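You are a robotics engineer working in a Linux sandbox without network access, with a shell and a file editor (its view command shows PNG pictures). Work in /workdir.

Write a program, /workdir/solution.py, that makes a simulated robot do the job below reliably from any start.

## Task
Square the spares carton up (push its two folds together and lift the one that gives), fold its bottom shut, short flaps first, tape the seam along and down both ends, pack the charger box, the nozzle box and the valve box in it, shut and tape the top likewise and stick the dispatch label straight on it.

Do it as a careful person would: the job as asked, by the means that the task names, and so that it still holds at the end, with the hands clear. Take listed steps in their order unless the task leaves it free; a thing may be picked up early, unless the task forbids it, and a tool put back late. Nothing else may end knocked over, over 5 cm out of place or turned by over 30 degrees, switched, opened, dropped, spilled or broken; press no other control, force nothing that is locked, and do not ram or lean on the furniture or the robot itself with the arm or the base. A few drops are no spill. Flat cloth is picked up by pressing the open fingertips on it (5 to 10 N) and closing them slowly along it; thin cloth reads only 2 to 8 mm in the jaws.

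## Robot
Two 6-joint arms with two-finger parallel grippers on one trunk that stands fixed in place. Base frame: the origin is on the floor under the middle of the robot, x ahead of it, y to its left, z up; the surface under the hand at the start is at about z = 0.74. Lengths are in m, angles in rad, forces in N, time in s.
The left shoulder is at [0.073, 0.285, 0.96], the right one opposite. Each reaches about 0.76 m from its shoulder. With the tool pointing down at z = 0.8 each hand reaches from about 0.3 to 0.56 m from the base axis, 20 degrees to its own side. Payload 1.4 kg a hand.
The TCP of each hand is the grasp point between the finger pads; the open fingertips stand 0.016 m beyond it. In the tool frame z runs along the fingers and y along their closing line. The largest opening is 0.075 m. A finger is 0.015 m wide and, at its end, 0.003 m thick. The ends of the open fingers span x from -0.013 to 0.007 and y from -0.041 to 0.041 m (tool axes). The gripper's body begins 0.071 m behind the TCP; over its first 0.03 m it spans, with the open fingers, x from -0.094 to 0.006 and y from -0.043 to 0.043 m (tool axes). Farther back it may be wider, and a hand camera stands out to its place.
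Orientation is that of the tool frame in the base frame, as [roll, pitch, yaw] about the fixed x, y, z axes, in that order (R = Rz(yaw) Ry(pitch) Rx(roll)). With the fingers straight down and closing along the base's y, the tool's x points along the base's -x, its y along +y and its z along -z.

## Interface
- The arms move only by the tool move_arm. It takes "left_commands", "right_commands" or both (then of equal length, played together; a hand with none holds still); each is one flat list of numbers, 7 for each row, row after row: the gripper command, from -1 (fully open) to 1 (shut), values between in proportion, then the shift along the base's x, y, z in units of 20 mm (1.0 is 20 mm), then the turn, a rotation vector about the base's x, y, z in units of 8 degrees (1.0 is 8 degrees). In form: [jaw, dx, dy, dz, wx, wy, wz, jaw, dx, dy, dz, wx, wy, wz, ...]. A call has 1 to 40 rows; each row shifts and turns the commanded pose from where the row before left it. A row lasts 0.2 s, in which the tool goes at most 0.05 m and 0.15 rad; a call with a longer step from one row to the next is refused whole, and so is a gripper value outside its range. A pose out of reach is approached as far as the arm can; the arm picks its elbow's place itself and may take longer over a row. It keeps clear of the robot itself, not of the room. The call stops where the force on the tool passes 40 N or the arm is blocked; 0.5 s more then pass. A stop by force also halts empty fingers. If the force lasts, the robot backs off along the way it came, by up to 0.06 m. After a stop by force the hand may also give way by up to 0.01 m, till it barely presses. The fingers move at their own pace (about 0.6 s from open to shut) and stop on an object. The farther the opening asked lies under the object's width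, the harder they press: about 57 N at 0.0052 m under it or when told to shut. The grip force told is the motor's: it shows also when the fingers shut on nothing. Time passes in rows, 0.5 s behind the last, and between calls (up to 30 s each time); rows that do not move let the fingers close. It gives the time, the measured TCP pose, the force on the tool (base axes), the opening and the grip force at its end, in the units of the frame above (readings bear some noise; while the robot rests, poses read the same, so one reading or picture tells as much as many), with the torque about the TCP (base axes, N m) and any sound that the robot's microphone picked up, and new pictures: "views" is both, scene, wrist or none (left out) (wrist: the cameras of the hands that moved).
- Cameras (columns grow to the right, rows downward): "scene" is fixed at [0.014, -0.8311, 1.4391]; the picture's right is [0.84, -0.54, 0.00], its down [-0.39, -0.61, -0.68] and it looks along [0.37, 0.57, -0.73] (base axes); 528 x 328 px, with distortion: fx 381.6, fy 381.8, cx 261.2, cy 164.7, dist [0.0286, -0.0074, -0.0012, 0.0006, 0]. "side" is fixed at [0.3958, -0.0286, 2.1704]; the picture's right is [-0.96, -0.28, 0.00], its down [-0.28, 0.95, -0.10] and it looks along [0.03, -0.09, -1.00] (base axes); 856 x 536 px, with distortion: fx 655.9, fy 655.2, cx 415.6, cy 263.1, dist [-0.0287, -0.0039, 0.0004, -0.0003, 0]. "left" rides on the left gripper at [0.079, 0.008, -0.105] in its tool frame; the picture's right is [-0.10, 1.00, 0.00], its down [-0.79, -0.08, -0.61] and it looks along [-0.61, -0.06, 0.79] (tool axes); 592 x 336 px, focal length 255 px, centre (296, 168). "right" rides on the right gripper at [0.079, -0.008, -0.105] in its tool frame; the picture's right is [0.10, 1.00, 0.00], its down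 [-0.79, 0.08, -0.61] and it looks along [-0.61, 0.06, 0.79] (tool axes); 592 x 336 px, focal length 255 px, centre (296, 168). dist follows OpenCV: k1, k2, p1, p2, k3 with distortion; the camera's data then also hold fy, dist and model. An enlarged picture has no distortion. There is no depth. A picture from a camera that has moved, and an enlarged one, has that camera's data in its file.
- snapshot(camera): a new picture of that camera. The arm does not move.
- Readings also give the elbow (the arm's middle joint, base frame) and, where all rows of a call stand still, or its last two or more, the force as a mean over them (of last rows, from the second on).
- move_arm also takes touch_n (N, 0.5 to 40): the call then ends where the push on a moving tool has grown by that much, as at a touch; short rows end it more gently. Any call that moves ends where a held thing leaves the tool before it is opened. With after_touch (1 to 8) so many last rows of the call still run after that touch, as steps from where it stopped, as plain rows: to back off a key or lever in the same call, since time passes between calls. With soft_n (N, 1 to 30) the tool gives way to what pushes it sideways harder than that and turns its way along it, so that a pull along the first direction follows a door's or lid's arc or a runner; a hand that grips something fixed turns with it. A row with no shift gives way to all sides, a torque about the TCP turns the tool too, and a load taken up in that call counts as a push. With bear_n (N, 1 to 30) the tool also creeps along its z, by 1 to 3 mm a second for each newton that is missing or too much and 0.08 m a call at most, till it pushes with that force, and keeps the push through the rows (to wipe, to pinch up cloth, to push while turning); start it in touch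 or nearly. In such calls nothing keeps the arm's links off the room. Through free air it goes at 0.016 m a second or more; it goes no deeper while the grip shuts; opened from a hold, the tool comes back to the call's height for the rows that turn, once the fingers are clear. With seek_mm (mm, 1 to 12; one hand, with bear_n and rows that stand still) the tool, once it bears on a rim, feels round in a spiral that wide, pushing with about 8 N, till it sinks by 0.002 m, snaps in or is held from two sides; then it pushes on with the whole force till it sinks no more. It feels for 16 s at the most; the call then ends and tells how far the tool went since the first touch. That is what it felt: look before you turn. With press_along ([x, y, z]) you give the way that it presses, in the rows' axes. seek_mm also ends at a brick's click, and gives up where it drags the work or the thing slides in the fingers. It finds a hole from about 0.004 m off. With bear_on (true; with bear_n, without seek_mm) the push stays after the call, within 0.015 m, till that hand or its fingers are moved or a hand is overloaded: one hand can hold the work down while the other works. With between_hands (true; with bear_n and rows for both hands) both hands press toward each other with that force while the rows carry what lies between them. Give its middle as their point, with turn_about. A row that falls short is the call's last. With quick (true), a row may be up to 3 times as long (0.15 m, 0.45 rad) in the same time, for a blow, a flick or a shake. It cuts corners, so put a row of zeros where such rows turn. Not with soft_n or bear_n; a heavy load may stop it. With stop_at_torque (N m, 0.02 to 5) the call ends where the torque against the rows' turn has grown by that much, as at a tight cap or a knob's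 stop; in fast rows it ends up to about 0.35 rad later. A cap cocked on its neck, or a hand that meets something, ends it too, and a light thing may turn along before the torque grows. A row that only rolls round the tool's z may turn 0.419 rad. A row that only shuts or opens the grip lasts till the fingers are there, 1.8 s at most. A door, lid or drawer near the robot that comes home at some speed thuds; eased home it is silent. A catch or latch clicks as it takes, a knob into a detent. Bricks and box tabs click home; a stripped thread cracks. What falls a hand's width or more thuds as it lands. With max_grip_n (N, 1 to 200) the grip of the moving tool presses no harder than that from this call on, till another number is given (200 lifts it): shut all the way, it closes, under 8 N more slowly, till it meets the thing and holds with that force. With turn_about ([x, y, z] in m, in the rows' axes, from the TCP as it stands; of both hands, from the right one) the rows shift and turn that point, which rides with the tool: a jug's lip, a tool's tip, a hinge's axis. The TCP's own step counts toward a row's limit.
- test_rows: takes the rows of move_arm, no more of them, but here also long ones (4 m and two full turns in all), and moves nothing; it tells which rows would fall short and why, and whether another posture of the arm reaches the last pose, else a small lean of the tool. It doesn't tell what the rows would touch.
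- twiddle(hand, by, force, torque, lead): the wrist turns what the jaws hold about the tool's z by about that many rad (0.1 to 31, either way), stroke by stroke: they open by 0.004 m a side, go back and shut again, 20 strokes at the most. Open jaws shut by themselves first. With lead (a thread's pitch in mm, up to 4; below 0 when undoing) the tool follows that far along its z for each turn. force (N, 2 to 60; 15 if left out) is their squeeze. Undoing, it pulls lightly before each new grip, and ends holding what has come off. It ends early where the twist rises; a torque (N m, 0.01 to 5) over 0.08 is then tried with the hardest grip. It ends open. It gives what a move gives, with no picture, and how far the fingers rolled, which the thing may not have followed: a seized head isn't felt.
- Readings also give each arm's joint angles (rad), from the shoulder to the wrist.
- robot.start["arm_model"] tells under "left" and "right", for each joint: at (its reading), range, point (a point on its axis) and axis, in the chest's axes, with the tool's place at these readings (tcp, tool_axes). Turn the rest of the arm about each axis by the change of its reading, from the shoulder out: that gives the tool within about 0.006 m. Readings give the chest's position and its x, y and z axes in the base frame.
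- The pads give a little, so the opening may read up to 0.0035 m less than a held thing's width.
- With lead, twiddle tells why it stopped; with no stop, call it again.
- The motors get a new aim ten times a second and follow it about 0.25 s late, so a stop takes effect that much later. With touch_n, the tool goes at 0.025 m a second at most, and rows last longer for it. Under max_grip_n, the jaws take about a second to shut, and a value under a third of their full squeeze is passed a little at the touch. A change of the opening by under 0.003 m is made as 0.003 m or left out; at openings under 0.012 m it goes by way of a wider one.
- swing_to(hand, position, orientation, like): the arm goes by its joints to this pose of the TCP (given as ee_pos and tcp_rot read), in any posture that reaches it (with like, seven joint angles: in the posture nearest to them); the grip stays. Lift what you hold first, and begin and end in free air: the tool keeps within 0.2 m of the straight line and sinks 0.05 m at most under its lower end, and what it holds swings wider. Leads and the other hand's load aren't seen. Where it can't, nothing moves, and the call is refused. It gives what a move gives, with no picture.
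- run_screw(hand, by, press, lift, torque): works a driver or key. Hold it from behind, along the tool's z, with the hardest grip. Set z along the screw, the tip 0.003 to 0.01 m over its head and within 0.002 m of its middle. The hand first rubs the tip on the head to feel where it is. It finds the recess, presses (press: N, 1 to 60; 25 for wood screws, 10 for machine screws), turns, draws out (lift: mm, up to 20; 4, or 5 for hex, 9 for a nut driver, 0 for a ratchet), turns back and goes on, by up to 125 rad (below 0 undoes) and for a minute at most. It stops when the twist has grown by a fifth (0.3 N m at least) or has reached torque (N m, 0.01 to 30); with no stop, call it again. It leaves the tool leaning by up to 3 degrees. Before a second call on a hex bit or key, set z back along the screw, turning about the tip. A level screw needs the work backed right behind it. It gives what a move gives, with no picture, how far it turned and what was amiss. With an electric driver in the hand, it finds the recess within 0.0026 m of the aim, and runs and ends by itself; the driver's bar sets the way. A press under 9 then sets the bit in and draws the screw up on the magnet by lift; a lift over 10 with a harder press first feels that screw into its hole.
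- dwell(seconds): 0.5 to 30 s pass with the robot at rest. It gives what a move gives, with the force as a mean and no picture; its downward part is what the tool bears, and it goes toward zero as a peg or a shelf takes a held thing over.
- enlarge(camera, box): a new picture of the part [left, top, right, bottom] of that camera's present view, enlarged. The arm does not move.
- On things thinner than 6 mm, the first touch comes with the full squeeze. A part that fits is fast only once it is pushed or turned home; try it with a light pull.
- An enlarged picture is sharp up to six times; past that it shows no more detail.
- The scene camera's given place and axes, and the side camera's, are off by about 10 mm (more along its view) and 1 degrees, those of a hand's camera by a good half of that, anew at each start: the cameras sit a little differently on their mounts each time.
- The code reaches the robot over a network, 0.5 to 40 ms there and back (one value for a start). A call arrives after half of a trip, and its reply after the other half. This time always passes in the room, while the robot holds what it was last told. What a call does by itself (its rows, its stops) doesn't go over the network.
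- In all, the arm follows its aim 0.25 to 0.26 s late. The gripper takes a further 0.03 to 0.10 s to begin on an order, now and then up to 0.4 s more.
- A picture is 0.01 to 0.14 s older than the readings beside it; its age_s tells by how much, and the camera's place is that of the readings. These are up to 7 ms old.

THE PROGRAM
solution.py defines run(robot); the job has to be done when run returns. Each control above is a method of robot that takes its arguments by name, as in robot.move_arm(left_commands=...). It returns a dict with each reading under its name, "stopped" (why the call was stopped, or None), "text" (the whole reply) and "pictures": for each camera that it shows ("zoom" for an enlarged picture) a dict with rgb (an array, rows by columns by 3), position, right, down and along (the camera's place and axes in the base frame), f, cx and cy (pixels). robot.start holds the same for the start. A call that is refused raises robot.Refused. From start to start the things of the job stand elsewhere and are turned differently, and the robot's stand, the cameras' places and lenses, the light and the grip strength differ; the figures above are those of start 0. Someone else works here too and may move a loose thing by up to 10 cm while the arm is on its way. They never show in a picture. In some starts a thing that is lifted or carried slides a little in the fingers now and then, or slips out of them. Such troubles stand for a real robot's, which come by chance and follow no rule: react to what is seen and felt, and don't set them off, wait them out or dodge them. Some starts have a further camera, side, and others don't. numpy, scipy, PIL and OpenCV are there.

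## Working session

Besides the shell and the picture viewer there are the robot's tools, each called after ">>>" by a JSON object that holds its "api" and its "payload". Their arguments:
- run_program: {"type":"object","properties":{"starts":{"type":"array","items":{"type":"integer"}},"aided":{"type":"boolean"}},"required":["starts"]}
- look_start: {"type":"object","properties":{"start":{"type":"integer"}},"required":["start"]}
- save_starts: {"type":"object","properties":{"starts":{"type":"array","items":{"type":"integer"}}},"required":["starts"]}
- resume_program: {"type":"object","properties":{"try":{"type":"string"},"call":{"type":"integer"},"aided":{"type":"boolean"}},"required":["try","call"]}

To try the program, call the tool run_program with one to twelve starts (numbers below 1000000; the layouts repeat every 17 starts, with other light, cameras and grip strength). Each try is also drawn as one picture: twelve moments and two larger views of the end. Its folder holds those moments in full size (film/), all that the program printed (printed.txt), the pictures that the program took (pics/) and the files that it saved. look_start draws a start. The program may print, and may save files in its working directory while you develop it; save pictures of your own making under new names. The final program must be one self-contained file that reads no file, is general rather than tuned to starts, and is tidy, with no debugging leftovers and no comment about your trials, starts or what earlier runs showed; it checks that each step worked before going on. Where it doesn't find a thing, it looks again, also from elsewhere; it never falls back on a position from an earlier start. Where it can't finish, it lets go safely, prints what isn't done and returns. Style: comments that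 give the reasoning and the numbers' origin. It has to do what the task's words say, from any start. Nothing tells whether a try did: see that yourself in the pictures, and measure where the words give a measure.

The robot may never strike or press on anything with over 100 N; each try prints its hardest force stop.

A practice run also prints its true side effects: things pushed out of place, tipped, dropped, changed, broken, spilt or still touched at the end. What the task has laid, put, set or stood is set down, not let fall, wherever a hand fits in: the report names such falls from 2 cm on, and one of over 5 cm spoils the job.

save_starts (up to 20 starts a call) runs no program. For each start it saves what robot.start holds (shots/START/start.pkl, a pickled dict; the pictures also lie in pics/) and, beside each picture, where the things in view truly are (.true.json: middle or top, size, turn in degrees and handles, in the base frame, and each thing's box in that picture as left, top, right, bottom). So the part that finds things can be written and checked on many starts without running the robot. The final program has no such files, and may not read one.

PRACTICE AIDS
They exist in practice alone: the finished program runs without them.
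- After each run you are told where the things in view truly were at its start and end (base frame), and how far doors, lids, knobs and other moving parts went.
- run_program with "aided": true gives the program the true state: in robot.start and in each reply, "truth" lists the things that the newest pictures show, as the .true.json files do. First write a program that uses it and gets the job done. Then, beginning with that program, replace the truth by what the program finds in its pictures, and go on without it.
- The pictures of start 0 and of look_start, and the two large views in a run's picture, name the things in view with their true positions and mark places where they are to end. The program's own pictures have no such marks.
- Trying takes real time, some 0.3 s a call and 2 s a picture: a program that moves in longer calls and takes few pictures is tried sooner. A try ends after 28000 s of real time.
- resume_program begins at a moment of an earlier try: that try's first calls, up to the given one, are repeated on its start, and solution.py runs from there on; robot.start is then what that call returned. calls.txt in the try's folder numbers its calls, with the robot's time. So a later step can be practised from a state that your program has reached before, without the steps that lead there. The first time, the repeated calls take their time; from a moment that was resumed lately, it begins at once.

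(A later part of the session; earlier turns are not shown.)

```bash
cd /workdir; cat dev/V; for s in 32 33; do echo == $s; dev/G 093_start$s 0 2000 220 | grep -nE "calibrated|^[0-9]+ gun |box|trouble|RECOV|inside|relay|take |held|down" | cut -c1-220 | head -48; done
```

```text
#!/usr/bin/env python
"""V RUN: one line of steps for each start, and the troubles"""
import sys,glob,re
for d in sorted(glob.glob(f'/workdir/runs/{sys.argv[1]}*')):
    o=''
    try: L=open(d+'/log.txt').read().split('\n')
    except OSError: continue
    for i,l in enumerate(L):
        m=re.match(r'\[(\d+) (\d+)s\] (.*)',l)
        if not m:
            if l: o+='\n  '+l[:150]
            continue
        n,t,x=m.groups()
        if x.startswith('DONE'): o+=' %s@%s'%(re.sub(r'[\d|]| box','',x[5:]).strip().replace('pack_box ','')[:9],n)
        elif x.startswith('trouble'): o+='\n  !%s %s\n  '%(n,re.sub(r"['\[\]]|work:\d+', ",'',x[9:])[:170])
        elif x.startswith(('END','GAVE','CRASH','RECOV','cpu')): o+=' %s@%s%s'%(x[:150],n,' '+t+'s' if x[0]=='c' else '')
        elif 'thud' in x or 'crack' in x: o+=' (thud %s)'%n
    print(d.split('/')[-1]+':'+o)
== 32
1:57 calibrated 0.861 
2:69 gun 4,-2,1(0.82 232) fee 0,-2,-1(0.52 224) cha 2,-1,0(0.59 158) noz 2,-2,-1(0.81 158) val 0,-1,-0(0.63 99) [0.43 -0.2 ] [1.03 0.97 1.08 0.94 1.09 0.93 1.06 0.96]
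21:124 take flap 60 (-0.03, 20, -1) 0.065 
92:316 take flap far 75 (-0.104, 80, -1) 0.96 
97:334 take flap near 75 (-0.104, 80, -1) 0.828 
130:442 held slid [-1 -1 -5] turned [-0 -1 -1] (0.53 143) | vs truth [1 -3 -4]
132:449 held slid [-2 -1 -6] turned [-0 -1 -1] (0.58 168) | vs truth [1 -2 -2]
169:505 held slid [2 -1 1] turned [-1 -4 -1] (0.57 185) | vs truth [3 -0 -2]
182:547 DONE lay_down 1 
188:574 refresh charger box x 0.351 y 0.074 yaw -101 (0.58 159) | cha 2,1,-1(0.58 159)
189:574 box charger box right [0.03 8 1 4 0 ] (180, 0) 1.0 
190:579 glance charger box x 0.353 y 0.075 yaw -100 (0.77 123) | cha 3,1,-0(0.77 123)
191:583 take [0.003 0.001 0.001] | sh 88 b 90,90,90,90 t 1,-,-0,1.0 0.501,-0.161,0.792 yaw -63 
193:593 held slid [7 -1 27] turned [-0 -1 0] (0.66 61) | vs truth [1 -7 -3]
194:597 down [-0.002 0 -0.005] | sh 88 b 90,90,90,90 t -,0,-0,1.0 0.501,-0.161,0.792 yaw -63 | r [-2 0 -5] [0 0 -1]
196:603 inside charger box 0.78468263 
197:603 DONE pack_box charger box 1 
198:609 refresh nozzle box x 0.551 y 0.158 yaw -46 (0.73 133) | noz 1,-1,-1(0.73 133)
199:609 box nozzle box right [0.045 16 1 16 0 ] (0, 12) -5.899 
200:609 relay 0.395 0.005 -10 (0, 0) 1 
201:614 glance nozzle box x 0.549 y 0.162 yaw -48 (0.60 77) | noz 0,2,-3(0.60 77)
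202:614 glance valve box x 0.425 y 0.202 yaw -8 (0.67 24) | val 4,10,-1(0.67 24)
203:618 take [0.003 -0.001 0.001] | sh 88 b 90,-,90,90 t 1,0,-0,0 0.500,-0.161,0.792 yaw -63 
204:625 held slid [-5 -1 -4] turned [-1 7 -1] (0.50 36) | vs truth [5 -5 21]
205:629 down [0.004 -0.005 0.01 ] | sh 88 b 90,90,90,90 t 1,-,-0,0 0.500,-0.161,0.792 yaw -63 | l [4 -5 10] [2 -1 -8]
207:639 refresh nozzle box x 0.395 y 0.003 yaw -11 (0.47 111) | noz 0,-1,-1(0.47 111)
208:639 box right [0.06 40 1 16 8 ] (0, 0) 1.0 
209:644 glance nozzle box x 0.400 y 0.004 yaw -12 (0.56 85) | noz 5,-1,-2(0.56 85)
210:648 take [0.001 0.001 0.001] | sh 88 b 90,90,90,90 t 1,-,-0,0 0.500,-0.161,0.792 yaw -63 
212:658 held slid [-2 -0 1] turned [-0 -1 -0] (0.87 48) | vs truth [2 -11 -1]
213:662 down [0.002 0.002 0.001] | sh 88 b 90,90,90,90 t -,0,-0,0 0.500,-0.161,0.792 yaw -63 | r [2 2 1] [-1 0 -3]
215:668 inside nozzle box 0.3714891 
216:668 DONE pack_box nozzle box 1 
217:674 refresh valve box x 0.422 y 0.189 yaw -7 (0.50 100) | val 1,-1,-0(0.50 100)
218:674 box valve box right [0.06 40 1 4 0 ] (0, 12) 0.749 
219:679 glance valve box NOT FOUND | val 1,-1,-0(0.50 100)
220:679 trouble: the valve box is not where it was ['attempt:2891', 'pack_box:2475', 'take_box:2414', 'glance:1323']
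222:698 refresh valve box x 0.423 y 0.189 yaw -7 (0.51 108) | val 2,-1,-0(0.51 108)
224:704 RECOVERED
225:710 refresh valve box x 0.424 y 0.189 yaw -7 (0.58 99) | val 2,-1,-0(0.58 99)
226:710 box valve box right [0.06 40 1 4 0 ] (0, 12) 0.717 
227:715 glance valve box NOT FOUND | val 2,-1,-0(0.58 99)
228:715 trouble: the valve box is not where it was ['attempt:2891', 'pack_box:2475', 'take_box:2414', 'glance:1323']
230:734 refresh valve box x 0.424 y 0.189 yaw -7 (0.47 100) | val 2,-1,-0(0.47 100)
232:740 RECOVERED
233:746 refresh valve box x 0.424 y 0.189 yaw -7 (0.54 93) | val 2,-1,-0(0.54 93)
234:746 box valve box right [0.06 40 1 10 8 ] (0, 12) 0.719 
235:751 glance valve box NOT FOUND | val 2,-1,-0(0.54 93)
== 33
1:56 calibrated 0.87 
2:68 gun 5,4,2(0.68 444) fee 0,1,1(0.36 123) cha 0,2,0(0.49 86) noz -15,7,0(0.41 66) val -3,0,-1(0.46 148) [0.435 -0.2 ] [1.03 0.97 1.05 0.97 0.99 0.98 1.01 0.98]
23:132 take flap 60 (-0.03, 20, -1) -0.095 
95:326 take flap near 1 (0, 60, -1) 1.0 
98:341 take flap far 75 (-0.104, 70, -1) 0.983 
103:358 take flap near 75 (-0.104, 80, -1) 0.847 
136:466 held slid [2 -1 -5] turned [-0 -0 -1] (0.41 100) | vs truth [4 3 -3]
138:473 held slid [2 -1 -6] turned [-0 -1 -1] (0.62 153) | vs truth [3 4 -1]
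155:500 trouble: an arm fell short ['tape:2213', 'move:457', 'play:414', 'fell_short:425']
157:510 held slid [2 -2 -5] turned [-0 -0 -2] (0.69 179) | vs truth [3 5 4]
160:536 refresh charger box x 0.685 y 0.216 yaw -181 (0.46 95) | cha 0,1,-0(0.46 95)
161:536 refresh nozzle box x 0.485 y 0.298 yaw -131 (0.68 95) | noz 0,1,0(0.68 95)
162:536 refresh valve box NOT FOUND | val -3,0,-1(0.46 148)
163:544 refresh valve box x 0.414 y 0.128 yaw -92 (0.47 95) | val -14,5,0(0.47 95)
165:550 RECOVERED
175:575 glance valve box x 0.428 y 0.123 yaw -92 (1.00 21) | val 0,1,0(1.00 21)
177:588 held slid [-3 -1 -3] turned [-0 -1 -1] (0.41 104) | vs truth [5 4 -3]
179:595 held slid [-3 -1 -4] turned [-0 -2 -0] (0.63 155) | vs truth [3 4 -1]
218:649 held slid [-3 -2 -4] turned [-0 -1 -2] (0.73 190) | vs truth [3 5 3]
226:675 glance valve box x 0.428 y 0.123 yaw -92 (0.74 45) | val 0,0,0(0.74 45)
232:691 DONE lay_down 1 
235:697 glance valve box x 0.428 y 0.123 yaw -92 (0.75 50) | val 0,0,0(0.75 50)
239:718 refresh charger box x 0.685 y 0.216 yaw -181 (0.53 115) | cha 0,1,0(0.53 115)
240:718 box charger box right [0.015 8 1 4 0 ] (0, -12) -9.433 
241:718 relay 0.395 0.005 -10 (170, -12) 0.986 
242:723 glance charger box NOT FOUND | cha 0,1,0(0.53 115)
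243:723 trouble: the charger box is not where it was ['attempt:2891', 'pack_box:2469', 'take_box:2414', 'glance:1323']
245:742 refresh charger box x 0.685 y 0.215 yaw -181 (0.49 97) | cha 0,1,-0(0.49 97)
246:742 refresh nozzle box x 0.485 y 0.298 yaw -131 (0.44 91) | noz 0,1,0(0.44 91)
247:742 refresh valve box x 0.428 y 0.123 yaw -92 (0.45 62) | val 0,0,0(0.45 62)
249:748 RECOVERED
250:755 refresh charger box x 0.685 y 0.215 yaw -181 (0.48 114) | cha 0,1,-0(0.48 114)
251:755 box charger box right [0.015 8 1 4 0 ] (0, -12) -9.432 
252:755 relay 0.43 0.005 -40 (170, -12) 0.985 
253:760 glance charger box NOT FOUND | cha 0,1,-0(0.48 114)
254:760 trouble: the charger box is not where it was ['attempt:2891', 'pack_box:2469', 'take_box:2414', 'glance:1323']
256:779 refresh charger box x 0.685 y 0.215 yaw -181 (0.50 99) | cha 0,1,-0(0.50 99)
257:779 refresh nozzle box x 0.485 y 0.298 yaw -131 (0.45 90) | noz 0,1,0(0.45 90)
258:779 refresh valve box x 0.428 y 0.123 yaw -92 (0.45 59) | val 0,0,-0(0.45 59)
260:785 RECOVERED
261:791 refresh charger box x 0.685 y 0.215 yaw -181 (0.48 114) | cha 0,1,0(0.48 114)
262:791 box charger box right [0.03 8 1 4 0 ] (0, -12) -9.43 
263:791 relay 0.395 0.005 -10 (170, -12) 0.971 
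264:796 glance charger box NOT FOUND | cha 0,1,0(0.48 114)
265:796 trouble: the charger box is not where it was ['attempt:2891', 'pack_box:2469', 'take_box:2414', 'glance:1323']
267:815 refresh charger box x 0.685 y 0.215 yaw -181 (0.49 97) | cha 0,1,-0(0.49 97)
268:815 refresh nozzle box x 0.485 y 0.298 yaw -131 (0.45 90) | noz 0,1,0(0.45 90)
269:815 refresh valve box x 0.428 y 0.123 yaw -92 (0.43 60) | val 0,0,-0(0.43 60)
```

```bash
cd /workdir; cat src/e_look.py
```

```text
# ---------------------------------------------------------------------------------------------
# Keeping track of the bench
# ---------------------------------------------------------------------------------------------

PARKED = vec(-0.3, -1.0, 2.2, 1.3, 1.57, 0)     # drawn back over its own mount, out of the fixed cameras' way
BODY = [Block((-0.04, 0, 1.1), np.eye(3), (0.16, 0.16, 0.9)), Block((0.055, 0, 0.87), np.eye(3), (0.23, 0.91, 0.05))]   # pole and plate
# Till the bench has been seen, the arms stay above anything low on it, and off its far part where tall things stand.
UNSEEN = [Block((0.5, 0, TABLE), np.eye(3), (0.6, 2, 0.2)), Block((0.9, 0, 0.8), np.eye(3), (0.72, 2, 0.6))]
NEAR_SPREAD = dict(x=0.02, y=0.02, yaw=8)
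LOOSE = ("gun", *BOXES)


class Bench:
    """The robot, its cameras, and where everything is believed to be."""

    def __init__(self, robot):
        self.rig = Rig(robot)
        self.arms = self.rig.arms
        pictures = robot.start["pictures"]
        self.errors = {name: self.arms[name].error if name in HANDS else np.zeros(6) for name in pictures}
        self.gains = {name: np.ones(3) for name in pictures}        # these take out each camera's colour cast
        self.first = {name: View(name, picture, self) for name, picture in pictures.items()}
        self.things, self.unseen, self.table_edges = {}, UNSEEN, None
        self.packed, self.taped = [], 0     # the boxes in the carton, and how many seams are taped
        self.taken = None                   # what a hand has taken up: its name, the hand, where it lay, and the pick
        self.fallen = set()                 # things whose place is only a guess
        self.maybe = []                     # other values that the carton may have, should the present step go wrong
        self.hidden = {}                    # which flaps did not show at the last look, and so kept their values
        self.whim = 0.0                     # chance costs in the plans, so that a step is not tried again in just the same way
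        self.gun_home = self.gun_left = None
        self.label = None                   # the left hand's grasp on the label while it has it
        self.stuck, self.rubbed = 0, False  # on which side of the seam the label lies, and whether it is rubbed down

    def other(self, hand):
        return self.arms[HANDS[hand == "left"]]

    def blocks(self, *without):
        return BODY + self.unseen + [b for name, values in self.things.items() if name not in without for b in obstacle(name, values)]

    def travel(self, hand, goal, *without, **options):
        self.rig.travel(hand, goal, self.blocks(*without), **options)

    def park(self, *hands):
        for hand in hands:
            if norm(self.arms[hand].aim - PARKED) > 0.1:
                self.travel(hand, PARKED)

    def room(self, points, *without):
        """The least gap from each set of points to the things on the bench."""
        spheres = np.concatenate([points, 0 * points[..., :1]], -1)
        return np.min([block.gap(spheres).min(-1) for block in self.blocks(*without)], axis=0)

    def on_table(self, points):
        """How far inside the table's edges each point lies."""
        return -(points[..., :2] @ self.table_edges[:, :2].T + self.table_edges[:, 2]).max(-1)

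    def eases(self, hand, ways, *without, touched=(), beside=None):
        """How well a hand can take each of these waypoints: 1 with 0.3 rad and 15 mm to spare, below 0 not at all.
        Its fingertips may touch the blocks in touched; the other hand takes the waypoints in beside meanwhile, or else is parked."""
        arm, other = self.arms[hand], self.other(hand)
        q, spare = map(np.array, zip(*map(arm.joints, ways)))
        strain = vec(*[norm(arm.give(posture) @ way.push) if way.push.any() else 0 for posture, way in zip(q, ways)])
        ease = np.minimum(arm.ease(q, spare) / 0.3, 1 - (strain - 0.7 * STRAIN) / STRAIN * 1.5)
        if ease.max() < -0.3:
            return ease - 3
        gap = self.rig.clearance(hand, q, self.blocks(*without), ways[0].jaw, touched)
        between = sphere_gap(arm.bulk(ways), other.bulk(beside)) if beside else sphere_gap(arm.spheres(q, ways[0].jaw), other.spheres(PARKED, OPEN, False))
        gap = np.minimum(gap, between - 0.015)        # both arms stray
        return np.minimum(np.minimum(ease, gap / 0.015), 1) - 3 * (ease < -0.3)

    def comfort(self, *arguments, **options):
        return self.eases(*arguments, **options).min()

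    @staticmethod
    def require(ease, what):
        """The arms are modelled about 10 mm too fat, so a plan is only refused beyond that."""
        if ease < -0.7:
            raise Trouble("there is no room to " + what)

    def plan_turns(self, hand, path, options, cartons, beside=None):
        """Tool axes for each waypoint of path(axes), from the options [(cost, axes)], so that the hand has room beside
        the carton (as it is at each waypoint) and turns little. Gives them, and the least ease on the way."""
        costs, axes = map(np.array, zip(*options))
        paths = [path([R] * len(cartons)) for R in axes]
        turns = np.arccos(np.clip((np.einsum("aij,bij->ab", axes, axes) - 1) / 2, -1, 1))
        total, eases, before = np.zeros(len(axes)), [], []
        for i, carton in enumerate(cartons):
            eases.append(self.eases(hand, [p[i] for p in paths], "carton", touched=carton.blocks(), beside=beside and beside[i] and [beside[i]]))
            through = total + 0.5 * turns + 3 * turns ** 2
            before.append(through.argmin(1))
            total = through.min(1) + costs + (1 - eases[-1]) ** 2
        chosen = [total.argmin()]
        for links in before[:0:-1]:
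            chosen.insert(0, links[chosen[0]])
        return axes[chosen], min(ease[i] for ease, i in zip(eases, chosen))

    def choose(self, score, options, steady=False):
        """Of the options (each with its cost first), the one that scores best after its cost, and its score."""
        best, best_score, best_net = None, -np.inf, -np.inf
        whims = self.rig.random.random(len(options)) * (0 if steady else self.whim)
        for cost, *option in sorted([(cost + whim, *rest) for whim, (cost, *rest) in zip(whims, options)], key=lambda o: o[0]):
            if 1 - cost <= best_net:
                break
            value = score(*option)
            if value - cost > best_net:
                best, best_score, best_net = option, value, value - cost
        return best, best_score

    def snap(self, hand):
        """A picture from a hand's camera. It is older than its readings, so the arm has to be at rest."""
        for _ in range(3):
            before = self.arms[hand].q
            picture = self.rig.call("snapshot", camera=hand)["pictures"][hand]
            if np.abs(self.arms[hand].q - before).max() < 0.002:
                break
            self.rig.call("dwell", seconds=0.5)
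        return View(hand, picture, self)

    def zooms(self, point, radius):
        """Enlarged pictures round a point, from each fixed camera that has it in view."""
        views = []
        for name, view in self.first.items():
            uv = view.project(point)
            if name not in HANDS and ((uv > 0) & (uv < view.size)).all():
                half = min(view.f * radius / norm(point - view.place) / view.size[1], 0.5) * view.size
                uv = np.clip(uv, half, view.size - half)
                reply = self.rig.call("enlarge", camera=name, box=[int(v) for v in (*(uv - half), *(uv + half))])
                views.append(View(name, reply["pictures"]["zoom"], self))
        return views

    def vantages(self, hand, target, distances, heights=(45, 60, 78)):
        """Free postures in which the hand's camera has the target in the upper part of its picture, above the fingers."""
        arm, camera = self.arms[hand], self.first[hand]
        postures = []
        for distance in distances:
            for height in heights:
                for around in range(0, 360, 20):
                    sight = heading(around) * cos(height) - Z * sin(height)
                    for roll in range(-90, 91, 30):
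                        R = frame(sight, heading(around - 90)) @ turn(Z, roll) @ turn(X, -8) @ camera.axes.T
                        q, spare = arm.joints(Way(target - sight * distance - R @ camera.place, R))
                        if arm.ease(q, spare) > 0.1 and abs(q[0]) < 1.5:
                            postures.append(q)
        postures = np.reshape(postures, (-1, 6))
        postures = postures[self.rig.clearance(hand, postures, self.blocks()) > 0.035]
        if not len(postures):
            raise Trouble(f"the {hand} hand finds no place to look from")
        return postures

    def look(self, hand, target, distance=0.3, count=1, heights=(45, 60, 78), side=np.zeros(3)):
        """Pictures of the target from count places: the handiest one (on this side), and then others well apart from it."""
        arm = self.arms[hand]
        postures = self.vantages(hand, target, (distance, distance * 1.25), heights)
        p, R, _ = arm.true(postures)
        sights = unit(target - p - R @ self.first[hand].place)
        views, cost = [], 8 * np.maximum(sights @ side, -0.6)
        for _ in range(count):
            best = np.argmin(cost + norm(postures - arm.aim))
            self.travel(hand, postures[best])
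            views.append(self.snap(hand))
            cost += 8 * np.maximum(0, 0.6 - norm(sights - sights[best]))
        return views

    def find_flat(self, views):
        """The flat carton: a tan rectangle whose upper layer has its slots 35 mm from the middle, toward the left fold."""
        size = (LENGTH + WIDTH, LONG_WALL + 2 * FLAP)
        score, x, y, yaw = rectangles(views, "card in any light", TABLE + 0.008, size, 0.03, wanted=1)[0]
        return flat_carton(x, y, yaw) if score > 0.35 else None

    def slots_first(self, views, values):
        """The flat carton's values, turned by half a turn if its slots lie on the other side."""
        carton, dark = Carton(values), []
        for along in (-0.035, 0.035):
            points = carton.centre + Z * 0.006 + np.outer(np.r_[-0.12:-0.06:8j, 0.06:0.12:8j], carton.w) + carton.u * along
            lines = points[:, None] + np.linspace(-0.012, 0.012, 25)[:, None] * carton.u
            shades = np.vstack([sample(np.float32(v.rgb[..., 0]), v.project(lines[v.sees(points)])) for v in views])
            dark.append(np.mean(1 - shades.min(1) / (np.median(shades, axis=1) + 1)))
        return dict(values, yaw=wrap(values["yaw"] + 180 * (dark[1] > dark[0])))

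    def balance(self, views, carton):
        """Set each camera's gains so that the flat carton shows in the same colour to all."""
        points = Carton(carton).points()
        for camera in {view.camera for view in views}:
            pixels = [(view.rgb, view.project(points[view.sees(points)]).astype(int)) for view in views if view.camera == camera]
            colours = np.vstack([rgb[uv[:, 1], uv[:, 0]] + 1.0 for rgb, uv in pixels])
            if len(colours) > 100:
                self.gains[camera] = np.clip(CARD / np.median(colours / colours[:, 1:2], axis=0), 0.8, 1.25)

    def calibrate(self):
        """Find the errors of both arms and all cameras, with the flat carton as the target."""
        self.park(*HANDS)
        middle = vec(0.45, -0.2, TABLE)
        views = self.zooms(middle, 1.0)
        carton = self.find_flat(views) or self.find_flat(views + self.look("right", middle, 0.4, 3))
        if not carton:
            raise Trouble("the flat carton was not found")
        middle = Carton(carton).centre
        self.park(*HANDS)
        views = self.zooms(middle, 0.3)
        for hand in HANDS[::-1]:
            # Twelve postures as unlike as can be show each joint's error to about 2 mm at the fingers.
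            postures = self.vantages(hand, middle, (0.28, 0.36, 0.44), (38, 50, 65, 80))
            chosen = [postures[np.argmin(norm(postures - self.arms[hand].aim))]]
            while len(chosen) < 12:
                chosen.append(postures[np.argmax(np.min([norm((postures - q) * vec(2, 1.5, 1, 1, 1, 0.7)) for q in chosen], 0))])
            while chosen:
                self.travel(hand, chosen.pop(np.argmin(norm(chosen - self.arms[hand].aim))))
                views.append(self.snap(hand))
            self.park(hand)
        self.balance(views, carton)
        spread = dict(x=0.03, y=0.03, yaw=6, **{v.camera: ERROR_SPREAD if v.camera in HANDS else FIXED_SPREAD for v in views})
        for reaches in ((0.05, 0.04, 0.025, 0.012), (0.05, 0.025, 0.012, 0.006, 0.004, 0.003)):
            carton = fit(views, carton_model, dict(carton, **{name: 0 * e for name, e in self.errors.items()}), spread, reaches)
            support, carton = carton.support, self.slots_first(views, flat_carton(carton["x"], carton["y"], carton["yaw"]))
        return support, carton, views

    def candidates(self, name, views, rest):
        """Rough places at which a thing may be, from maps of its paint."""
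        if name == "leaflet":
            return [search(views[::4], leaflet_model, dict(x=0.8, y=-0.2, yaw=0), 0.22, 35, 0.02)]
        if name == "feeder":
            found = rectangles(views, "white", TABLE + FEEDER[2], LABEL, wanted=4)
            return [dict(x=x, y=y, yaw=a) for _, x, y, yaw in found for a in (yaw, yaw + 180)]
        _, axes = resting(name, dict(x=0, y=0, yaw=0, rest=rest))
        if name == "gun":
            found = rectangles(views, "red", TABLE + 0.038, (0.126, 0.028), wanted=2)
            return [dict(zip("xy", vec(x, y, 0) - turn(Z, a) @ axes @ HANDLE.centre), yaw=a, rest=rest)
                    for _, x, y, yaw in found for a in (yaw, yaw + 180)]
        size = np.abs(axes) @ BOXES[name][0]
        found = rectangles(views, BOXES[name][1], TABLE + size[2], size[:2], allowed=self.clear_of(name), wanted=4)
        return [dict(name=name, x=x, y=y, yaw=a, rest=rest) for _, x, y, yaw in found for a in (yaw, yaw + 90)]

    def clear_of(self, name):
        """The cells of the map that lie over the table and under no other thing."""
        points = np.dstack([PLAN, np.full(PLAN.shape[:2], TABLE + 0.07), np.zeros(PLAN.shape[:2])])
        gaps = [b.gap(points) for other in ("leaflet", "feeder", "gun") if other != name and other in self.things
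                for b in obstacle(other, self.things[other])]
        return (np.min(gaps + [self.on_table(PLAN)], 0) > 0.015)

    def find(self, name, views, screens, rests=(0,)):
        """Find a thing anywhere in these views; None if nothing fits well. In doubt, it rests in the proper way."""
        for view in views:
            view.screens = screens
        fits = [fit(views, MODELS[name], guess, NEAR_SPREAD) for rest in rests for guess in self.candidates(name, views, rest)]
        best = max(fits, key=lambda found: found.merit() * (0.9 if found.get("rest") else 1))
        self.note_find(name, views, fits)
        return best if best.support > 0.35 and best.count > 25 else None

    def refit(self, name, views, *variants, **spread):
        """Bring a thing's values up to date, from the last ones or variants of them. If it was moved, it is sought 13 cm round.
        Gives whether it was found."""
        model, spread = MODELS[name], dict(NEAR_SPREAD, **spread)
        guesses = [dict(self.things[name], **variant) for variant in variants or [{}]]
        for view in views:
            view.screens = self.blocks(name)
        best = max((fit(views, model, guess, spread) for guess in guesses), key=Fit.merit)
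        if best.support < 0.6 and best.seen > 20:
            best = max([best] + [fit(views, model, search(views, model, guess, 0.13, 40), spread) for guess in guesses], key=Fit.merit)
        if name == "carton" and not best["lying"]:
            best = fit(views, model, self.read_flaps(views, best), dict(spread, shear=5 * (not best["sealed"])))
        if best.support > (0.3 if best.count > 100 else 0.4) and best.count > 20:
            self.things[name] = best
        return self.things[name] is best

    def read_flaps(self, views, values):
        """The carton's values with its upper flaps' angles measured by their free edges, which show even against other card."""
        angles = np.arange(-70, 126, 1.5)
        for name in FLAPS[::-1]:
            carton = Carton(values)
            _, along, _, length, _ = carton.wall(name)
            hinge, out, normal = carton.flap(name, angles[:, None])
            score, edge = -np.abs(angles - values[name]) / 12, out * (FLAP - 0.001)
            for view in views:
                screens, view.screens = view.screens, view.screens + carton.blocks(name)
                for side in (-1, 1):
                    ends = [hinge + normal * side * BOARD / 2 + along * s * (length / 2 - 0.002) for s in (-1, 1)]
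                    score += view.contrast(ends[0] + edge, ends[1] + edge) + 0.3 * sum(view.contrast(end + 0.3 * edge, end + edge) for end in ends)
                # Where a flap would show against the table or the room, the paint has to be card.
                face = hinge + (out * FLAP * 0.85)[:, None] + np.linspace(-0.45, 0.45, 16)[:, None] * along * length
                score -= (view.sees(face) * (1 - sample(view.paint("card"), view.project(face)))).sum(1)
                view.screens = screens
            self.hidden[name] = score.max() < 5     # an edge in plain view scores 15 to 50
            if not self.hidden[name]:
                values = dict(values, **{name: angles[score.argmax()]})
        return values

    def centre(self, name):
        return np.mean([block.centre for block in obstacle(name, self.things[name])], axis=0)

    def glance(self, target, *hands):
        """A last look before a touch, from where the hands are: has somebody moved the target or a thing near it?
        Small changes of the target are taken over."""
        views = [self.snap(hand) for hand in hands] + self.zooms(self.centre(target), 0.3)
        near = [name for name in self.things if name in LOOSE and norm(self.centre(name) - self.centre(target)) < 0.45]
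        for name in dict.fromkeys([target] + near):
            before = self.things[name]
            if not self.refit(name, views) and name == target:
                raise Trouble(f"the {name} is not where it was")
            after, self.things[name] = self.things[name], self.things[name] if name == target else before
            shift = np.hypot(after["x"] - before["x"], after["y"] - before["y"])
            if shift > 0.015 or abs(after["yaw"] - before["yaw"]) > 12 if name == target else shift > 0.03 and after.count > 50:
                self.things[name] = after
                raise Trouble(f"the {name} was moved")

    def see_held(self, hand, grasp, parts):
        """Measure how a thing sits in the jaws: it can slide along them and turn about their closing line. Gives the grasp as it is."""
        def model(values):
            origin, axes = held(values)
            return parts(p + R @ origin, R @ axes)

        arm = self.arms[hand]
        views = [self.snap(hand)] + self.zooms(arm.here().p, 0.2)
        if not arm.holds():
            raise Trouble(f"the {hand} hand has lost its hold")
        p, R, _ = arm.true()
        for view in views:
            view.screens = self.blocks()
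        spread = dict(slid=vec(0.015, 0.001, 0.008), turned=vec(0.02, 0.15, 0.02))
        best = max((fit(views, model, dict(grasp, slid=grasp["slid"] + X * d), spread) for d in (0, 0.02, 0.04, -0.02)), key=Fit.merit)
        self.note_gun(best, views, hand)
        return best if best.support > 0.35 else grasp

    def refresh(self, *names):
        """Look for these things anew, each with the hand on its side."""
        for hand in HANDS:
            own = [name for name in names if (self.centre(name)[1] < -0.2) == (hand == "right") and name not in self.fallen]
            for count in (2, 3):
                if own:
                    middle = np.mean([self.centre(name) for name in own], axis=0)
                    views = self.look(hand, middle, 0.32, count) + self.zooms(middle, 0.3)
                    own = [name for name in own if not self.refit(name, views)]
            self.fallen.update(own)
        for name in self.fallen.intersection(names):
            self.seek(name)

    def seek(self, name):
        """Look for a thing that may lie any way up: first near where it is believed to be, then all over the table."""
        views = []
        for spots in ([self.centre(name)[:2]], [(0.3, -0.5), (0.55, -0.5), (0.6, -0.2), (0.3, 0.1), (0.55, 0.1)]):
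            for x, y in spots:
                hand = "left" if y > -0.15 else "right"
                with suppress(Trouble):
                    self.park(self.other(hand).name)
                    views += self.look(hand, vec(x, y, TABLE), 0.34, 4 if len(spots) == 1 else 2) + self.zooms(vec(x, y, TABLE), 0.35)
            found = views and self.find(name, views, self.blocks(name), range(len(RESTS[name])))
            if found:
                self.things[name] = found
                self.fallen.remove(name)
                return
        raise Trouble(f"the {name} was not found")

    def find_table(self, views):
        """The table's edges: the hull of the large patches of its paint. The floor shows greenish here and there, in small ones."""
        for view in views:
            view.screens = BODY
        _, patch = cv2.connectedComponents(cv2.morphologyEx(np.uint8(plan_view(views, "table", TABLE)[0] > 0.7), cv2.MORPH_OPEN, np.ones((7, 7))))
        area = np.bincount(patch.ravel()) * CELL ** 2
        self.table_edges = ConvexHull(PLAN[(patch > 0) & (area[patch] > 0.04)]).equations

    def survey(self):
        """Calibrate, then find the table's edge and everything on the table."""
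        for enough in (0.7, 0.6, 0.5):      # a poor fit means that the carton was moved meanwhile, or that the light is bad
            support, carton, views = self.calibrate()
            self.note("calibrated", support, truth=False)
            if support > enough:
                break
        else:
            raise Trouble("the cameras could not be calibrated")
        self.things["carton"] = carton
        for view in views:
            view.maps.pop("robot", None)
        middle = Carton(carton).centre
        views = views[::2] + self.zooms(middle, 1.0)
        self.find_table(views)
        for hand, names, spots in (("right", ("leaflet", "gun"), [(0.45, -0.6), (0.65, -0.3)]),
                                   ("left", ("feeder", *BOXES), [(0.35, 0.12), (0.55, 0.15)])):
            for count in (1, 3):
                missing = [name for name in names if name not in self.things]
                if missing:
                    views += [v for spot in spots for v in self.look(hand, vec(*spot, TABLE), 0.36, count)]
                for name in missing:
                    found = self.find(name, views, BODY)
                    if found:
                        self.things[name] = found
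            self.park(hand)
        self.find_table(views)
        missing = [name for name in MODELS if name not in self.things]
        if missing:
            raise Trouble("not found: " + ", ".join(missing))
        self.unseen = []
```

```bash
cd /workdir; cat dev/P; dev/G 093_start32 0 2000 220 | sed -n '216,221p'; dev/G 093_start33 0 2000 220 | sed -n '240,244p;300,340p' | cut -c1-200; sed -n 1,265p src/c_vision.py
```

```text
#!/usr/bin/env python
"""P RUN from to [x y z radius] : pictures taken between two calls (cropped round a point for fixed cameras) -> pics/a.png"""
import sys,glob,re,json
import numpy as np
from PIL import Image,ImageDraw
d=glob.glob(f'/workdir/runs/{sys.argv[1]}*')[0]; a,b=int(sys.argv[2]),int(sys.argv[3]); P=[float(v) for v in sys.argv[4:8]] or [.42,-.22,.95,.24]
kind=sys.argv[8] if len(sys.argv)>8 else ''
calls=[int(l.split()[0]) for l in open(d+'/calls.txt') if re.search('snapshot|enlarge',l)]
fs=[f for f in sorted(glob.glob(d+'/pics/*.png'),key=lambda f:int(f.split('/')[-1].split('_')[0])) if int(f.split('/')[-1].split('_')[0])>0]
calls=calls[-len(fs):] if len(calls)>=len(fs) else [0]*(len(fs)-len(calls))+calls
sel=[(c,f) for c,f in zip(calls,fs) if a<=c<=b and kind in f.split('/')[-1]]
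if len(sel)>9: sel=[sel[int(i)] for i in np.linspace(0,len(sel)-1,9)]
W=400 if len(sel)>4 else 560; C=3 if len(sel)>4 else min(2,len(sel)); H=W*3//4; S=Image.new('RGB',(W*C,H*-(-len(sel)//C)))
for k,(c,f) in enumerate(sel):
    im=Image.open(f).convert('RGB')
    if re.search('side|scene',f.split('/')[-1]):
        j=json.load(open(f[:-3]+'json')); p=np.array(P[:3])-j['position']; z=p@j['along']; u=j['cx']+j['f']*(p@j['right'])/z; v=j['cy']+j['f']*(p@j['down'])/z; r=j['f']*P[3]/z
        im=im.crop((int(u-r),int(v-r*.75),int(u+r),int(v+r*.75)))
    s=min(W/im.width,H/im.height); im=im.resize((int(im.width*s),int(im.height*s)),Image.LANCZOS); ImageDraw.Draw(im).text((4,4),str(c),fill='yellow')
    S.paste(im,((k%C)*W,(k//C)*H))
S.save('/workdir/pics/a.png'); print([(c,f.split('/')[-1]) for c,f in sel])
668 DONE pack_box nozzle box 1 
674 refresh valve box x 0.422 y 0.189 yaw -7 (0.50 100) | val 1,-1,-0(0.50 100)
674 box valve box right [0.06 40 1 4 0 ] (0, 12) 0.749 
679 glance valve box NOT FOUND | val 1,-1,-0(0.50 100)
679 trouble: the valve box is not where it was ['attempt:2891', 'pack_box:2475', 'take_box:2414', 'glance:1323']
692 see_carton carton 0 0 near 0 far -1 x 0.425 y -0.207 yaw -63 shear 88 sealed 1 (0.49 215) | sh 88 b 90,90,-,90 t 1,0,-0,0 0.500,-0.161,0.792 yaw -63
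718 box charger box right [0.015 8 1 4 0 ] (0, -12) -9.433 
718 relay 0.395 0.005 -10 (170, -12) 0.986 
723 glance charger box NOT FOUND | cha 0,1,0(0.53 115)
723 trouble: the charger box is not where it was ['attempt:2891', 'pack_box:2469', 'take_box:2414', 'glance:1323']
736 see_carton carton -2 5 near 0 far 0 x 0.425 y -0.216 yaw -65 shear 88 sealed 1 (0.57 264) | sh 88 b 90,90,-,90 t 1.0,0,-2.2,1 0.500,-0.174,0.792 yaw -65
921 down [-0.001 0 0.006] | sh 88 b 90,90,90,90 t 1.0,-,-2.2,1 0.500,-0.174,0.792 yaw -65 | l [-1 0 6] [2 -1 -8]
924 open [-0.003 0.002 0.007] | sh 88 b 90,90,90,90 t 1.0,-,-2.2,1 0.500,-0.174,0.792 yaw -65 
931 refresh charger box x 0.390 y 0.004 yaw -10 (0.61 146) | cha -9,4,-0(0.61 146)
931 box right [0.015 8 1 4 0 ] (0, -12) 0.957 
936 glance charger box x 0.402 y 0.001 yaw -10 (0.81 134) | cha 1,0,0(0.81 134)
940 take [-0.001 -0.002 0.003] | sh 88 b 90,90,90,90 t 1.0,-,-2.2,1 0.500,-0.174,0.792 yaw -65 
947 glance carton -1 5 near -1 far -1 x 0.427 y -0.217 yaw -64 shear 88 sealed 1 (0.57 136) | sh 88 b -,90,90,90 t 1.0,0,-2.2,1 0.500,-0.174,0.792 yaw -65
950 held slid [2 -2 6] turned [-1 -0 -0] (0.83 78) | vs truth [-0 -0 -2]
954 down [-0.002 -0.001 -0.007] | sh 88 b 90,90,90,90 t -,0,-2.2,0 0.500,-0.174,0.792 yaw -65 | r [-2 -1 -7] [0 0 0]
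957 open [0.001 -0.002 -0.008] | sh 88 b 90,90,90,90 t -,0,-2.2,0 0.500,-0.174,0.792 yaw -65 
960 inside charger box 0.80285186 
960 DONE pack_box charger box 1 
966 refresh nozzle box x 0.485 y 0.298 yaw -131 (0.43 83) | noz 0,1,-0(0.43 83)
966 box nozzle box right [0.06 40 1 16 8 ] (180, 0) -4.833 
966 relay 0.395 0.005 -10 (180, 0) 1 
971 glance nozzle box x 0.470 y 0.311 yaw -131 (0.72 104) | noz -15,15,0(0.72 104)
971 trouble: the nozzle box was moved ['attempt:2891', 'pack_box:2469', 'take_box:2414', 'glance:1328']
978 GAVE UP
978 cpu 220

# ---------------------------------------------------------------------------------------------
# Seeing: models made of convex parts are laid over the pictures, and fitted by their outlines
# ---------------------------------------------------------------------------------------------

FIXED_SPREAD = np.repeat([0.012, 0.018], 3)     # a fixed camera is off by about 10 mm and 1 degree
# Hue (degrees), saturation and brightness of each paint. Glare pales a colour but keeps its hue.
PAINTS = {"card": ((23, 52), (0.17, 2), 0.10), "table": ((95, 182), (0.10, 2), 0.05),
          "blue": ((209, 245), (0.24, 2), 0.20), "orange": ((6, 27), (0.30, 2), 0.20),
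          "red": ((-25, 12), (0.28, 2), 0.15), "roll": ((22, 46), (0.36, 2), 0.12),
          "white": ((-999, 999), (-1, 0.19), 0.50), "bright white": ((-999, 999), (-1, 0.19), 0.70),
          "card in any light": ((15, 75), (0.10, 2), 0.10)}
CARD = vec(1.21, 1, 0.71)                       # red, green and blue of the carton in a neutral light


def ramp(value, at, width):
    return np.clip((value - at) / width + 0.5, 0, 1)


def sample(image, uv, outside=0.0):
    return map_coordinates(image, [uv[..., 1], uv[..., 0]], order=1, cval=outside)


class View:
    """One picture (without distortion), and the posture that the robot had in it."""

    def __init__(self, camera, picture, bench):
        self.camera, self.arms, self.errors, self.gains = camera, bench.arms, bench.errors, bench.gains
        self.rgb = np.asarray(picture["rgb"], np.uint8)
        self.size = np.array(self.rgb.shape[1::-1])
        self.f, self.middle = picture["f"], vec(picture["cx"], picture["cy"])
        self.postures = {name: (arm.q, arm.width) for name, arm in self.arms.items()}
        self.place = np.array(picture["position"], float)
        self.axes = Rotation.from_matrix(np.column_stack([picture[k] for k in ("right", "down", "along")])).as_matrix()
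        if camera in HANDS:     # a hand's camera is kept in tool axes
            p, R = self.arms[camera].chain(self.arms[camera].q)[:2]
            self.place, self.axes = (self.place - p) @ R, R.T @ self.axes
        self.maps, self.screens = {}, []        # screens: the other things, which may hide what is sought

    def pose(self, error=None):
        e = self.errors[self.camera] if error is None else error
        place, axes = self.place + e[-6:-3], matrix(e[-3:]) @ self.axes
        if self.camera in self.arms:
            p, R, _ = self.arms[self.camera].true(self.postures[self.camera][0], e)
            return p + R @ place, R @ axes
        return place, axes

    def project(self, points, pose=None):
        place, axes = pose or self.pose()
        local = (points - place) @ axes
        return self.middle + self.f * local[..., :2] / np.maximum(local[..., 2:], 1e-3)

    def paint(self, name):
        """How much each pixel looks like this paint, 0 to 1; "thing" is all that is not table."""
        if name == "thing":
            return 1 - self.paint("table")
        if name not in self.maps:
            # Where a colour has burnt out, its cast is lost too.
            rgb = np.float32(np.where(self.rgb < 250, np.minimum(self.rgb * self.gains[self.camera], 255), 255) / 255)
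            hue, saturation, value = cv2.split(cv2.cvtColor(cv2.GaussianBlur(rgb, (0, 0), 0.7), cv2.COLOR_RGB2HSV))
            hue = (hue + 60) % 360 - 60
            (h0, h1), (s0, s1), v0 = PAINTS[name]
            self.maps[name] = (ramp(hue, h0, 6) * ramp(hue, h1, -6) * ramp(saturation, s0, 0.08)
                               * ramp(saturation, s1, -0.08) * ramp(value, v0, 0.08))
        return self.maps[name]

    def sees(self, points, border=4):
        """Which points lie in the picture with nothing in front of them."""
        place, axes = pose = self.pose()
        if "robot" not in self.maps:
            u, v = np.meshgrid(*[np.arange(2, n + 4, 4) for n in self.size])
            rays = unit(np.dstack([(np.dstack([u, v]) - self.middle) / self.f, np.ones(u.shape)]) @ axes.T)
            spheres = np.vstack([self.arms[name].spheres(q, width, False) for name, (q, width) in self.postures.items()]
                                + [beads((-0.04, 0, 0.75), (-0.04, 0, 1.5), 0.05, 0.05, 14)])
            depth = np.full(u.shape, 9.0)
            for centre, radius in zip(spheres[:, :3] - place, spheres[:, 3] + 0.002):
                if norm(centre) > radius + 0.03:    # nearer than that is the camera's own stalk
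                    depth[rays @ centre > np.sqrt(centre @ centre - radius ** 2)] = norm(centre) - radius
            if self.camera in self.arms:            # the rail of the fingers crosses the bottom of a hand's picture
                depth[(v > 252) & (np.abs(u - self.middle[0]) < 200)] = 0
            self.maps["robot"] = depth
        uv = self.project(points, pose)
        cell = (np.clip(uv, 0, self.size - 1) // 4).astype(int)
        seen = ((uv > border) & (uv < self.size - 1 - border)).all(-1) & (self.maps["robot"][cell[..., 1], cell[..., 0]] > norm(points - place))
        return seen & ~np.any([block.hides(place, points) for block in self.screens], axis=0)

    def contrast(self, a, b):
        """How clearly an edge shows along the lines from a to b (rows of points), summed over those that are in view.
        Each counts from -0.4 (no edge) to 0.6."""
        if "slope" not in self.maps:
            shade = np.log(cv2.GaussianBlur(np.float32(self.rgb[..., 0]), (0, 0), 1.0) + 15)
            self.maps["slope"] = [cv2.Sobel(shade, -1, *order) / 8 for order in ((1, 0), (0, 1))]
        points = a[..., None, :] + np.linspace(0.06, 0.94, 16)[:, None] * (b - a)[..., None, :]
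        uv = self.project(points)
        across = unit(uv[..., -1:, :] - uv[..., :1, :] + 1e-9)[..., ::-1] * vec(1, -1)
        slope = np.abs(sum(sample(m, uv) * across[..., k] for k, m in enumerate(self.maps["slope"])))
        return ((slope / (slope + 0.03) - 0.4) * self.sees(points)).sum(-1)

    def outline(self, parts):
        """Points along the visible outlines of parts [(corners, paint)], about 7 pixels apart.
        Each is a mix of two corners (a row of weights), with its outward direction and its paint."""
        place, _ = pose = self.pose()
        corners = np.vstack([c for c, _ in parts])
        cones, weights, normals, paints, first = [], [], [], [], 0
        for points, paint in parts:
            # The faces of the hull of a part and the camera that meet at the camera graze the part's outline.
            hull = ConvexHull(np.vstack([points, place]), qhull_options="QJ")
            grazing = (hull.simplices == len(points)).any(1)
            cones.append((hull.equations[grazing, :3], paint))
            for (i, j, _), normal in zip(np.sort(hull.simplices[grazing]), cones[-1][0]):
                count = min(int(self.f * norm(unit(points[i] - place) - unit(points[j] - place)) / 7 + 0.5), 30)
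                mix = np.zeros((count, len(corners)))
                mix[:, first + i] = (np.arange(count) + 0.5) / max(count, 1)
                mix[:, first + j] = 1 - mix[:, first + i]
                weights += [mix]
                normals += [normal] * count
                paints += [paint] * count
            first += len(points)
        weights, normals, paints = np.vstack(weights), np.reshape(normals, (-1, 3)), np.array(paints, str)
        points = weights @ corners
        keep = self.sees(points)
        for pixels in (1.5, 4):     # no other part of the same paint may lie just outside
            rays = unit(points - place) + normals * pixels / self.f
            for planes, paint in cones:
                keep &= ~((rays @ planes.T < 0).all(1) & (paints == paint))
        return weights[keep], normals[keep], paints[keep]

    def edges(self, uv, outward, paints, reach):
        """Seek the end of the paint within reach pixels of each point; gives how far out it lies, and whether it was found."""
        span = int(reach.max(initial=0)) + 4
        steps = np.arange(-span, span + 1)
        line = uv[:, None] + steps[:, None] * outward[:, None]
        amount = np.zeros(line.shape[:2])
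        for paint in set(paints):
            amount[paints == paint] = sample(self.paint(paint), line[paints == paint], np.nan)
        inside = (amount[:, :-6] + amount[:, 1:-5] + amount[:, 2:-4]) / 3
        outside = (amount[:, 4:-2] + amount[:, 5:-1] + amount[:, 6:]) / 3
        drop, far = np.nan_to_num(inside - outside), np.abs(steps[3:-3]) / reach[:, None]
        best = np.argmax(np.where(far <= 1, drop - 0.3 * far, -9), 1)
        found, offset = drop[np.arange(len(uv)), best] > 0.5, steps[3:-3][best].astype(float)
        # Finer than a pixel: the colour's share of the inside colour, summed across the edge.
        for _ in range(2):
            line = uv[:, None] + (offset[:, None] + np.arange(-2.5, 2.6, 0.5))[..., None] * outward[:, None]
            colour = np.stack([sample(self.rgb[..., k].astype(np.float32), line) for k in range(3)], -1)
            colour = colour - 0.8 * colour.mean(-1, keepdims=True)      # shadows hug edges, so brightness counts little
            colour = colour - colour[:, -2:].mean(1, keepdims=True)
            step = colour[:, :2].mean(1, keepdims=True)
            share = np.clip((colour * step).sum(-1) / ((step ** 2).sum(-1) + 1), 0, 1)
            offset += np.clip(share[:, 2:-2].sum(1) * 0.5 - 1.75, -1, 1)
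        return offset, found


class Fit(dict):
    """Fitted values by name. Of the outline's points, seen are in view and count lie on an edge; support is their share."""
    support, count, seen = 0.0, 0, 0

    def merit(self):
        return self.support * min(self.count, 150)


def fit(views, model, guess, spread, reaches=(0.02, 0.012, 0.006, 0.004, 0.003)):
    """Fit the values named in spread so that the outlines of model(values) lie on edges in all views.
    A camera's name among them stands for that camera's errors. Each round seeks edges within its reach (m)."""
    sizes = [np.size(s) for s in spread.values()]
    names, scale = np.repeat(list(spread), sizes), np.hstack(list(spread.values()))

    def unpack(x):
        changes = np.split(x * scale, np.cumsum(sizes)[:-1])
        return Fit(guess, **{k: guess[k] + d.reshape(np.shape(guess[k])) for k, d in zip(spread, changes)})

    def corners(values):
        return np.vstack([c for c, _ in model(values)])

    cameras = {view.camera for view in views}
    x = np.zeros(len(scale))
    for reach in reaches:
        values = unpack(x)
        parts, now = model(values), corners(values)
        nudged = [unpack(x + 0.01 * e) for e in np.eye(len(x))]
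        moved = [None if name in cameras else corners(v) for name, v in zip(names, nudged)]
        rows, misses, ranges, seen = [np.zeros((0, len(x)))], [[]], [[]], 0
        for view in views:
            if view.camera in spread:
                view.errors[view.camera][:] = values[view.camera]
            pose = view.pose()
            weights, normals, paints = view.outline(parts)
            uv, outward = view.project(weights @ now, pose), unit((normals @ pose[1])[:, :2])
            pixels = np.clip(reach * view.f / norm(weights @ now - pose[0]), 2.5, 50)
            offset, found = view.edges(uv, outward, paints, pixels)
            weights, outward, uv, seen = weights[found], outward[found], uv[found], seen + len(found)
            row = np.zeros((len(uv), len(x)))
            for i, name in enumerate(names):
                if name == view.camera:
                    row[:, i] = ((view.project(weights @ now, view.pose(nudged[i][name])) - uv) * outward).sum(1) / 0.01
                elif name not in cameras:
                    row[:, i] = ((view.project(weights @ moved[i], pose) - uv) * outward).sum(1) / 0.01
            rows.append(row), misses.append(offset[found]), ranges.append(pixels[found])
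        J, miss, slack = np.vstack(rows), np.hstack(misses), np.hstack(ranges) / 4
        step = np.zeros(len(x))
        for widen in (4, 2, 1, 1):
            # Points far off count less. Neighbours share their errors, so one counts as 3 pixels unsure.
            weight = 1 / (9 + slack ** 2) / (1 + ((miss - J @ step) / (slack * widen)) ** 2)
            step = np.linalg.solve(J.T @ (J * weight[:, None]) + np.eye(len(x)), J.T @ (miss * weight) - x)
        x = x + step
    result = unpack(x)
    result.count = int((np.abs(miss - J @ step) < np.maximum(3.5 * slack - 0.7, 1.5)).sum())
    result.support, result.seen = result.count / max(seen, 1), seen
    for camera in cameras & set(spread):
        views[0].errors[camera][:] = result[camera]
    return result


def search(views, model, guess, span, twist, step=0.012):
    """The x, y and yaw within span and twist of guess at which the model's paint best fills its outline and ends there."""
    parts, middle = model(guess), vec(guess["x"], guess["y"], 0)
    shifts = np.stack(np.meshgrid(*[np.arange(-span, span + 1e-6, step)] * 2, [0]), -1).reshape(-1, 1, 3)
    turns = np.arange(-twist, twist + 1, 5)
    scores = np.zeros((len(turns), len(shifts)))
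    for view in views:
        weights, normals, paints = (a[::2] for a in view.outline(parts))
        points, pose = weights @ np.vstack([c for c, _ in parts]) - middle, view.pose()
        for i, angle in enumerate(turns):
            for out in vec(-2, -0.8, 0.8, 2) * step:
                uv = view.project(middle + shifts + (points + out * normals) @ turn(Z, angle).T, pose)
                for paint in set(paints):
                    scores[i] -= np.sign(out) * sample(view.paint(paint), uv[:, paints == paint], 0.3).sum(1) / max(len(points), 20)
    i, j = np.unravel_index(scores.argmax(), scores.shape)
    return dict(guess, x=guess["x"] + shifts[j, 0, 0], y=guess["y"] + shifts[j, 0, 1], yaw=guess["yaw"] + turns[i])


CELL = 0.004
PLAN = np.stack(np.meshgrid(np.arange(0.05, 0.95, CELL), np.arange(-0.95, 0.6, CELL), indexing="ij"), -1)


def plan_view(views, paint, height):
    """A map of the table from above: how much of the paint the views show on a level plane, and how many see each cell."""
    points = np.dstack([PLAN, np.full(PLAN.shape[:2], height)])
    total, count = np.zeros((2,) + PLAN.shape[:2])
    for view in views:
        # Grazing views smear tall things far across the plane.
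        seen = view.sees(points) & (unit(points - view.pose()[0])[..., 2] < -0.4)
        total[seen] += sample(view.paint(paint), view.project(points[seen]))
        count += seen
    return total / np.maximum(count, 1), count


def rectangles(views, paint, height, size, rim=0.012, allowed=True, wanted=3):
    """The best places [(score, x, y, yaw)] for a level rectangle of this paint, with none of it on a rim round it."""
    amount, count = plan_view(views, paint, height)
    evidence = np.float32((2 * amount - 1) * (count > 0))
    reach = int((norm(size) / 2 + 1.5 * rim) / CELL)
    offsets = np.stack(np.meshgrid(*[np.arange(-reach, reach + 1) * CELL] * 2, indexing="ij"), -1)
    yaws, scores = np.arange(-180, 0, 6), []
    for yaw in yaws:
        beyond = (np.abs(offsets @ turn(Z, yaw)[:2, :2]) - np.divide(size, 2)).max(-1)
        inner, outer = beyond < 0, (beyond >= 0) & (beyond < rim)
        scores.append(cv2.filter2D(evidence, -1, np.float32(0.6 * inner / inner.sum() - 0.4 * outer / outer.sum()), borderType=cv2.BORDER_CONSTANT))
    best, which = np.where(allowed, np.max(scores, 0), -1), np.argmax(scores, 0)
    found = []
    for _ in range(wanted):
        cell = np.unravel_index(best.argmax(), best.shape)
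        found.append((best[cell], *PLAN[cell], yaws[which[cell]]))
        best[norm(PLAN - PLAN[cell]) < min(size)] = -1
    return found
```

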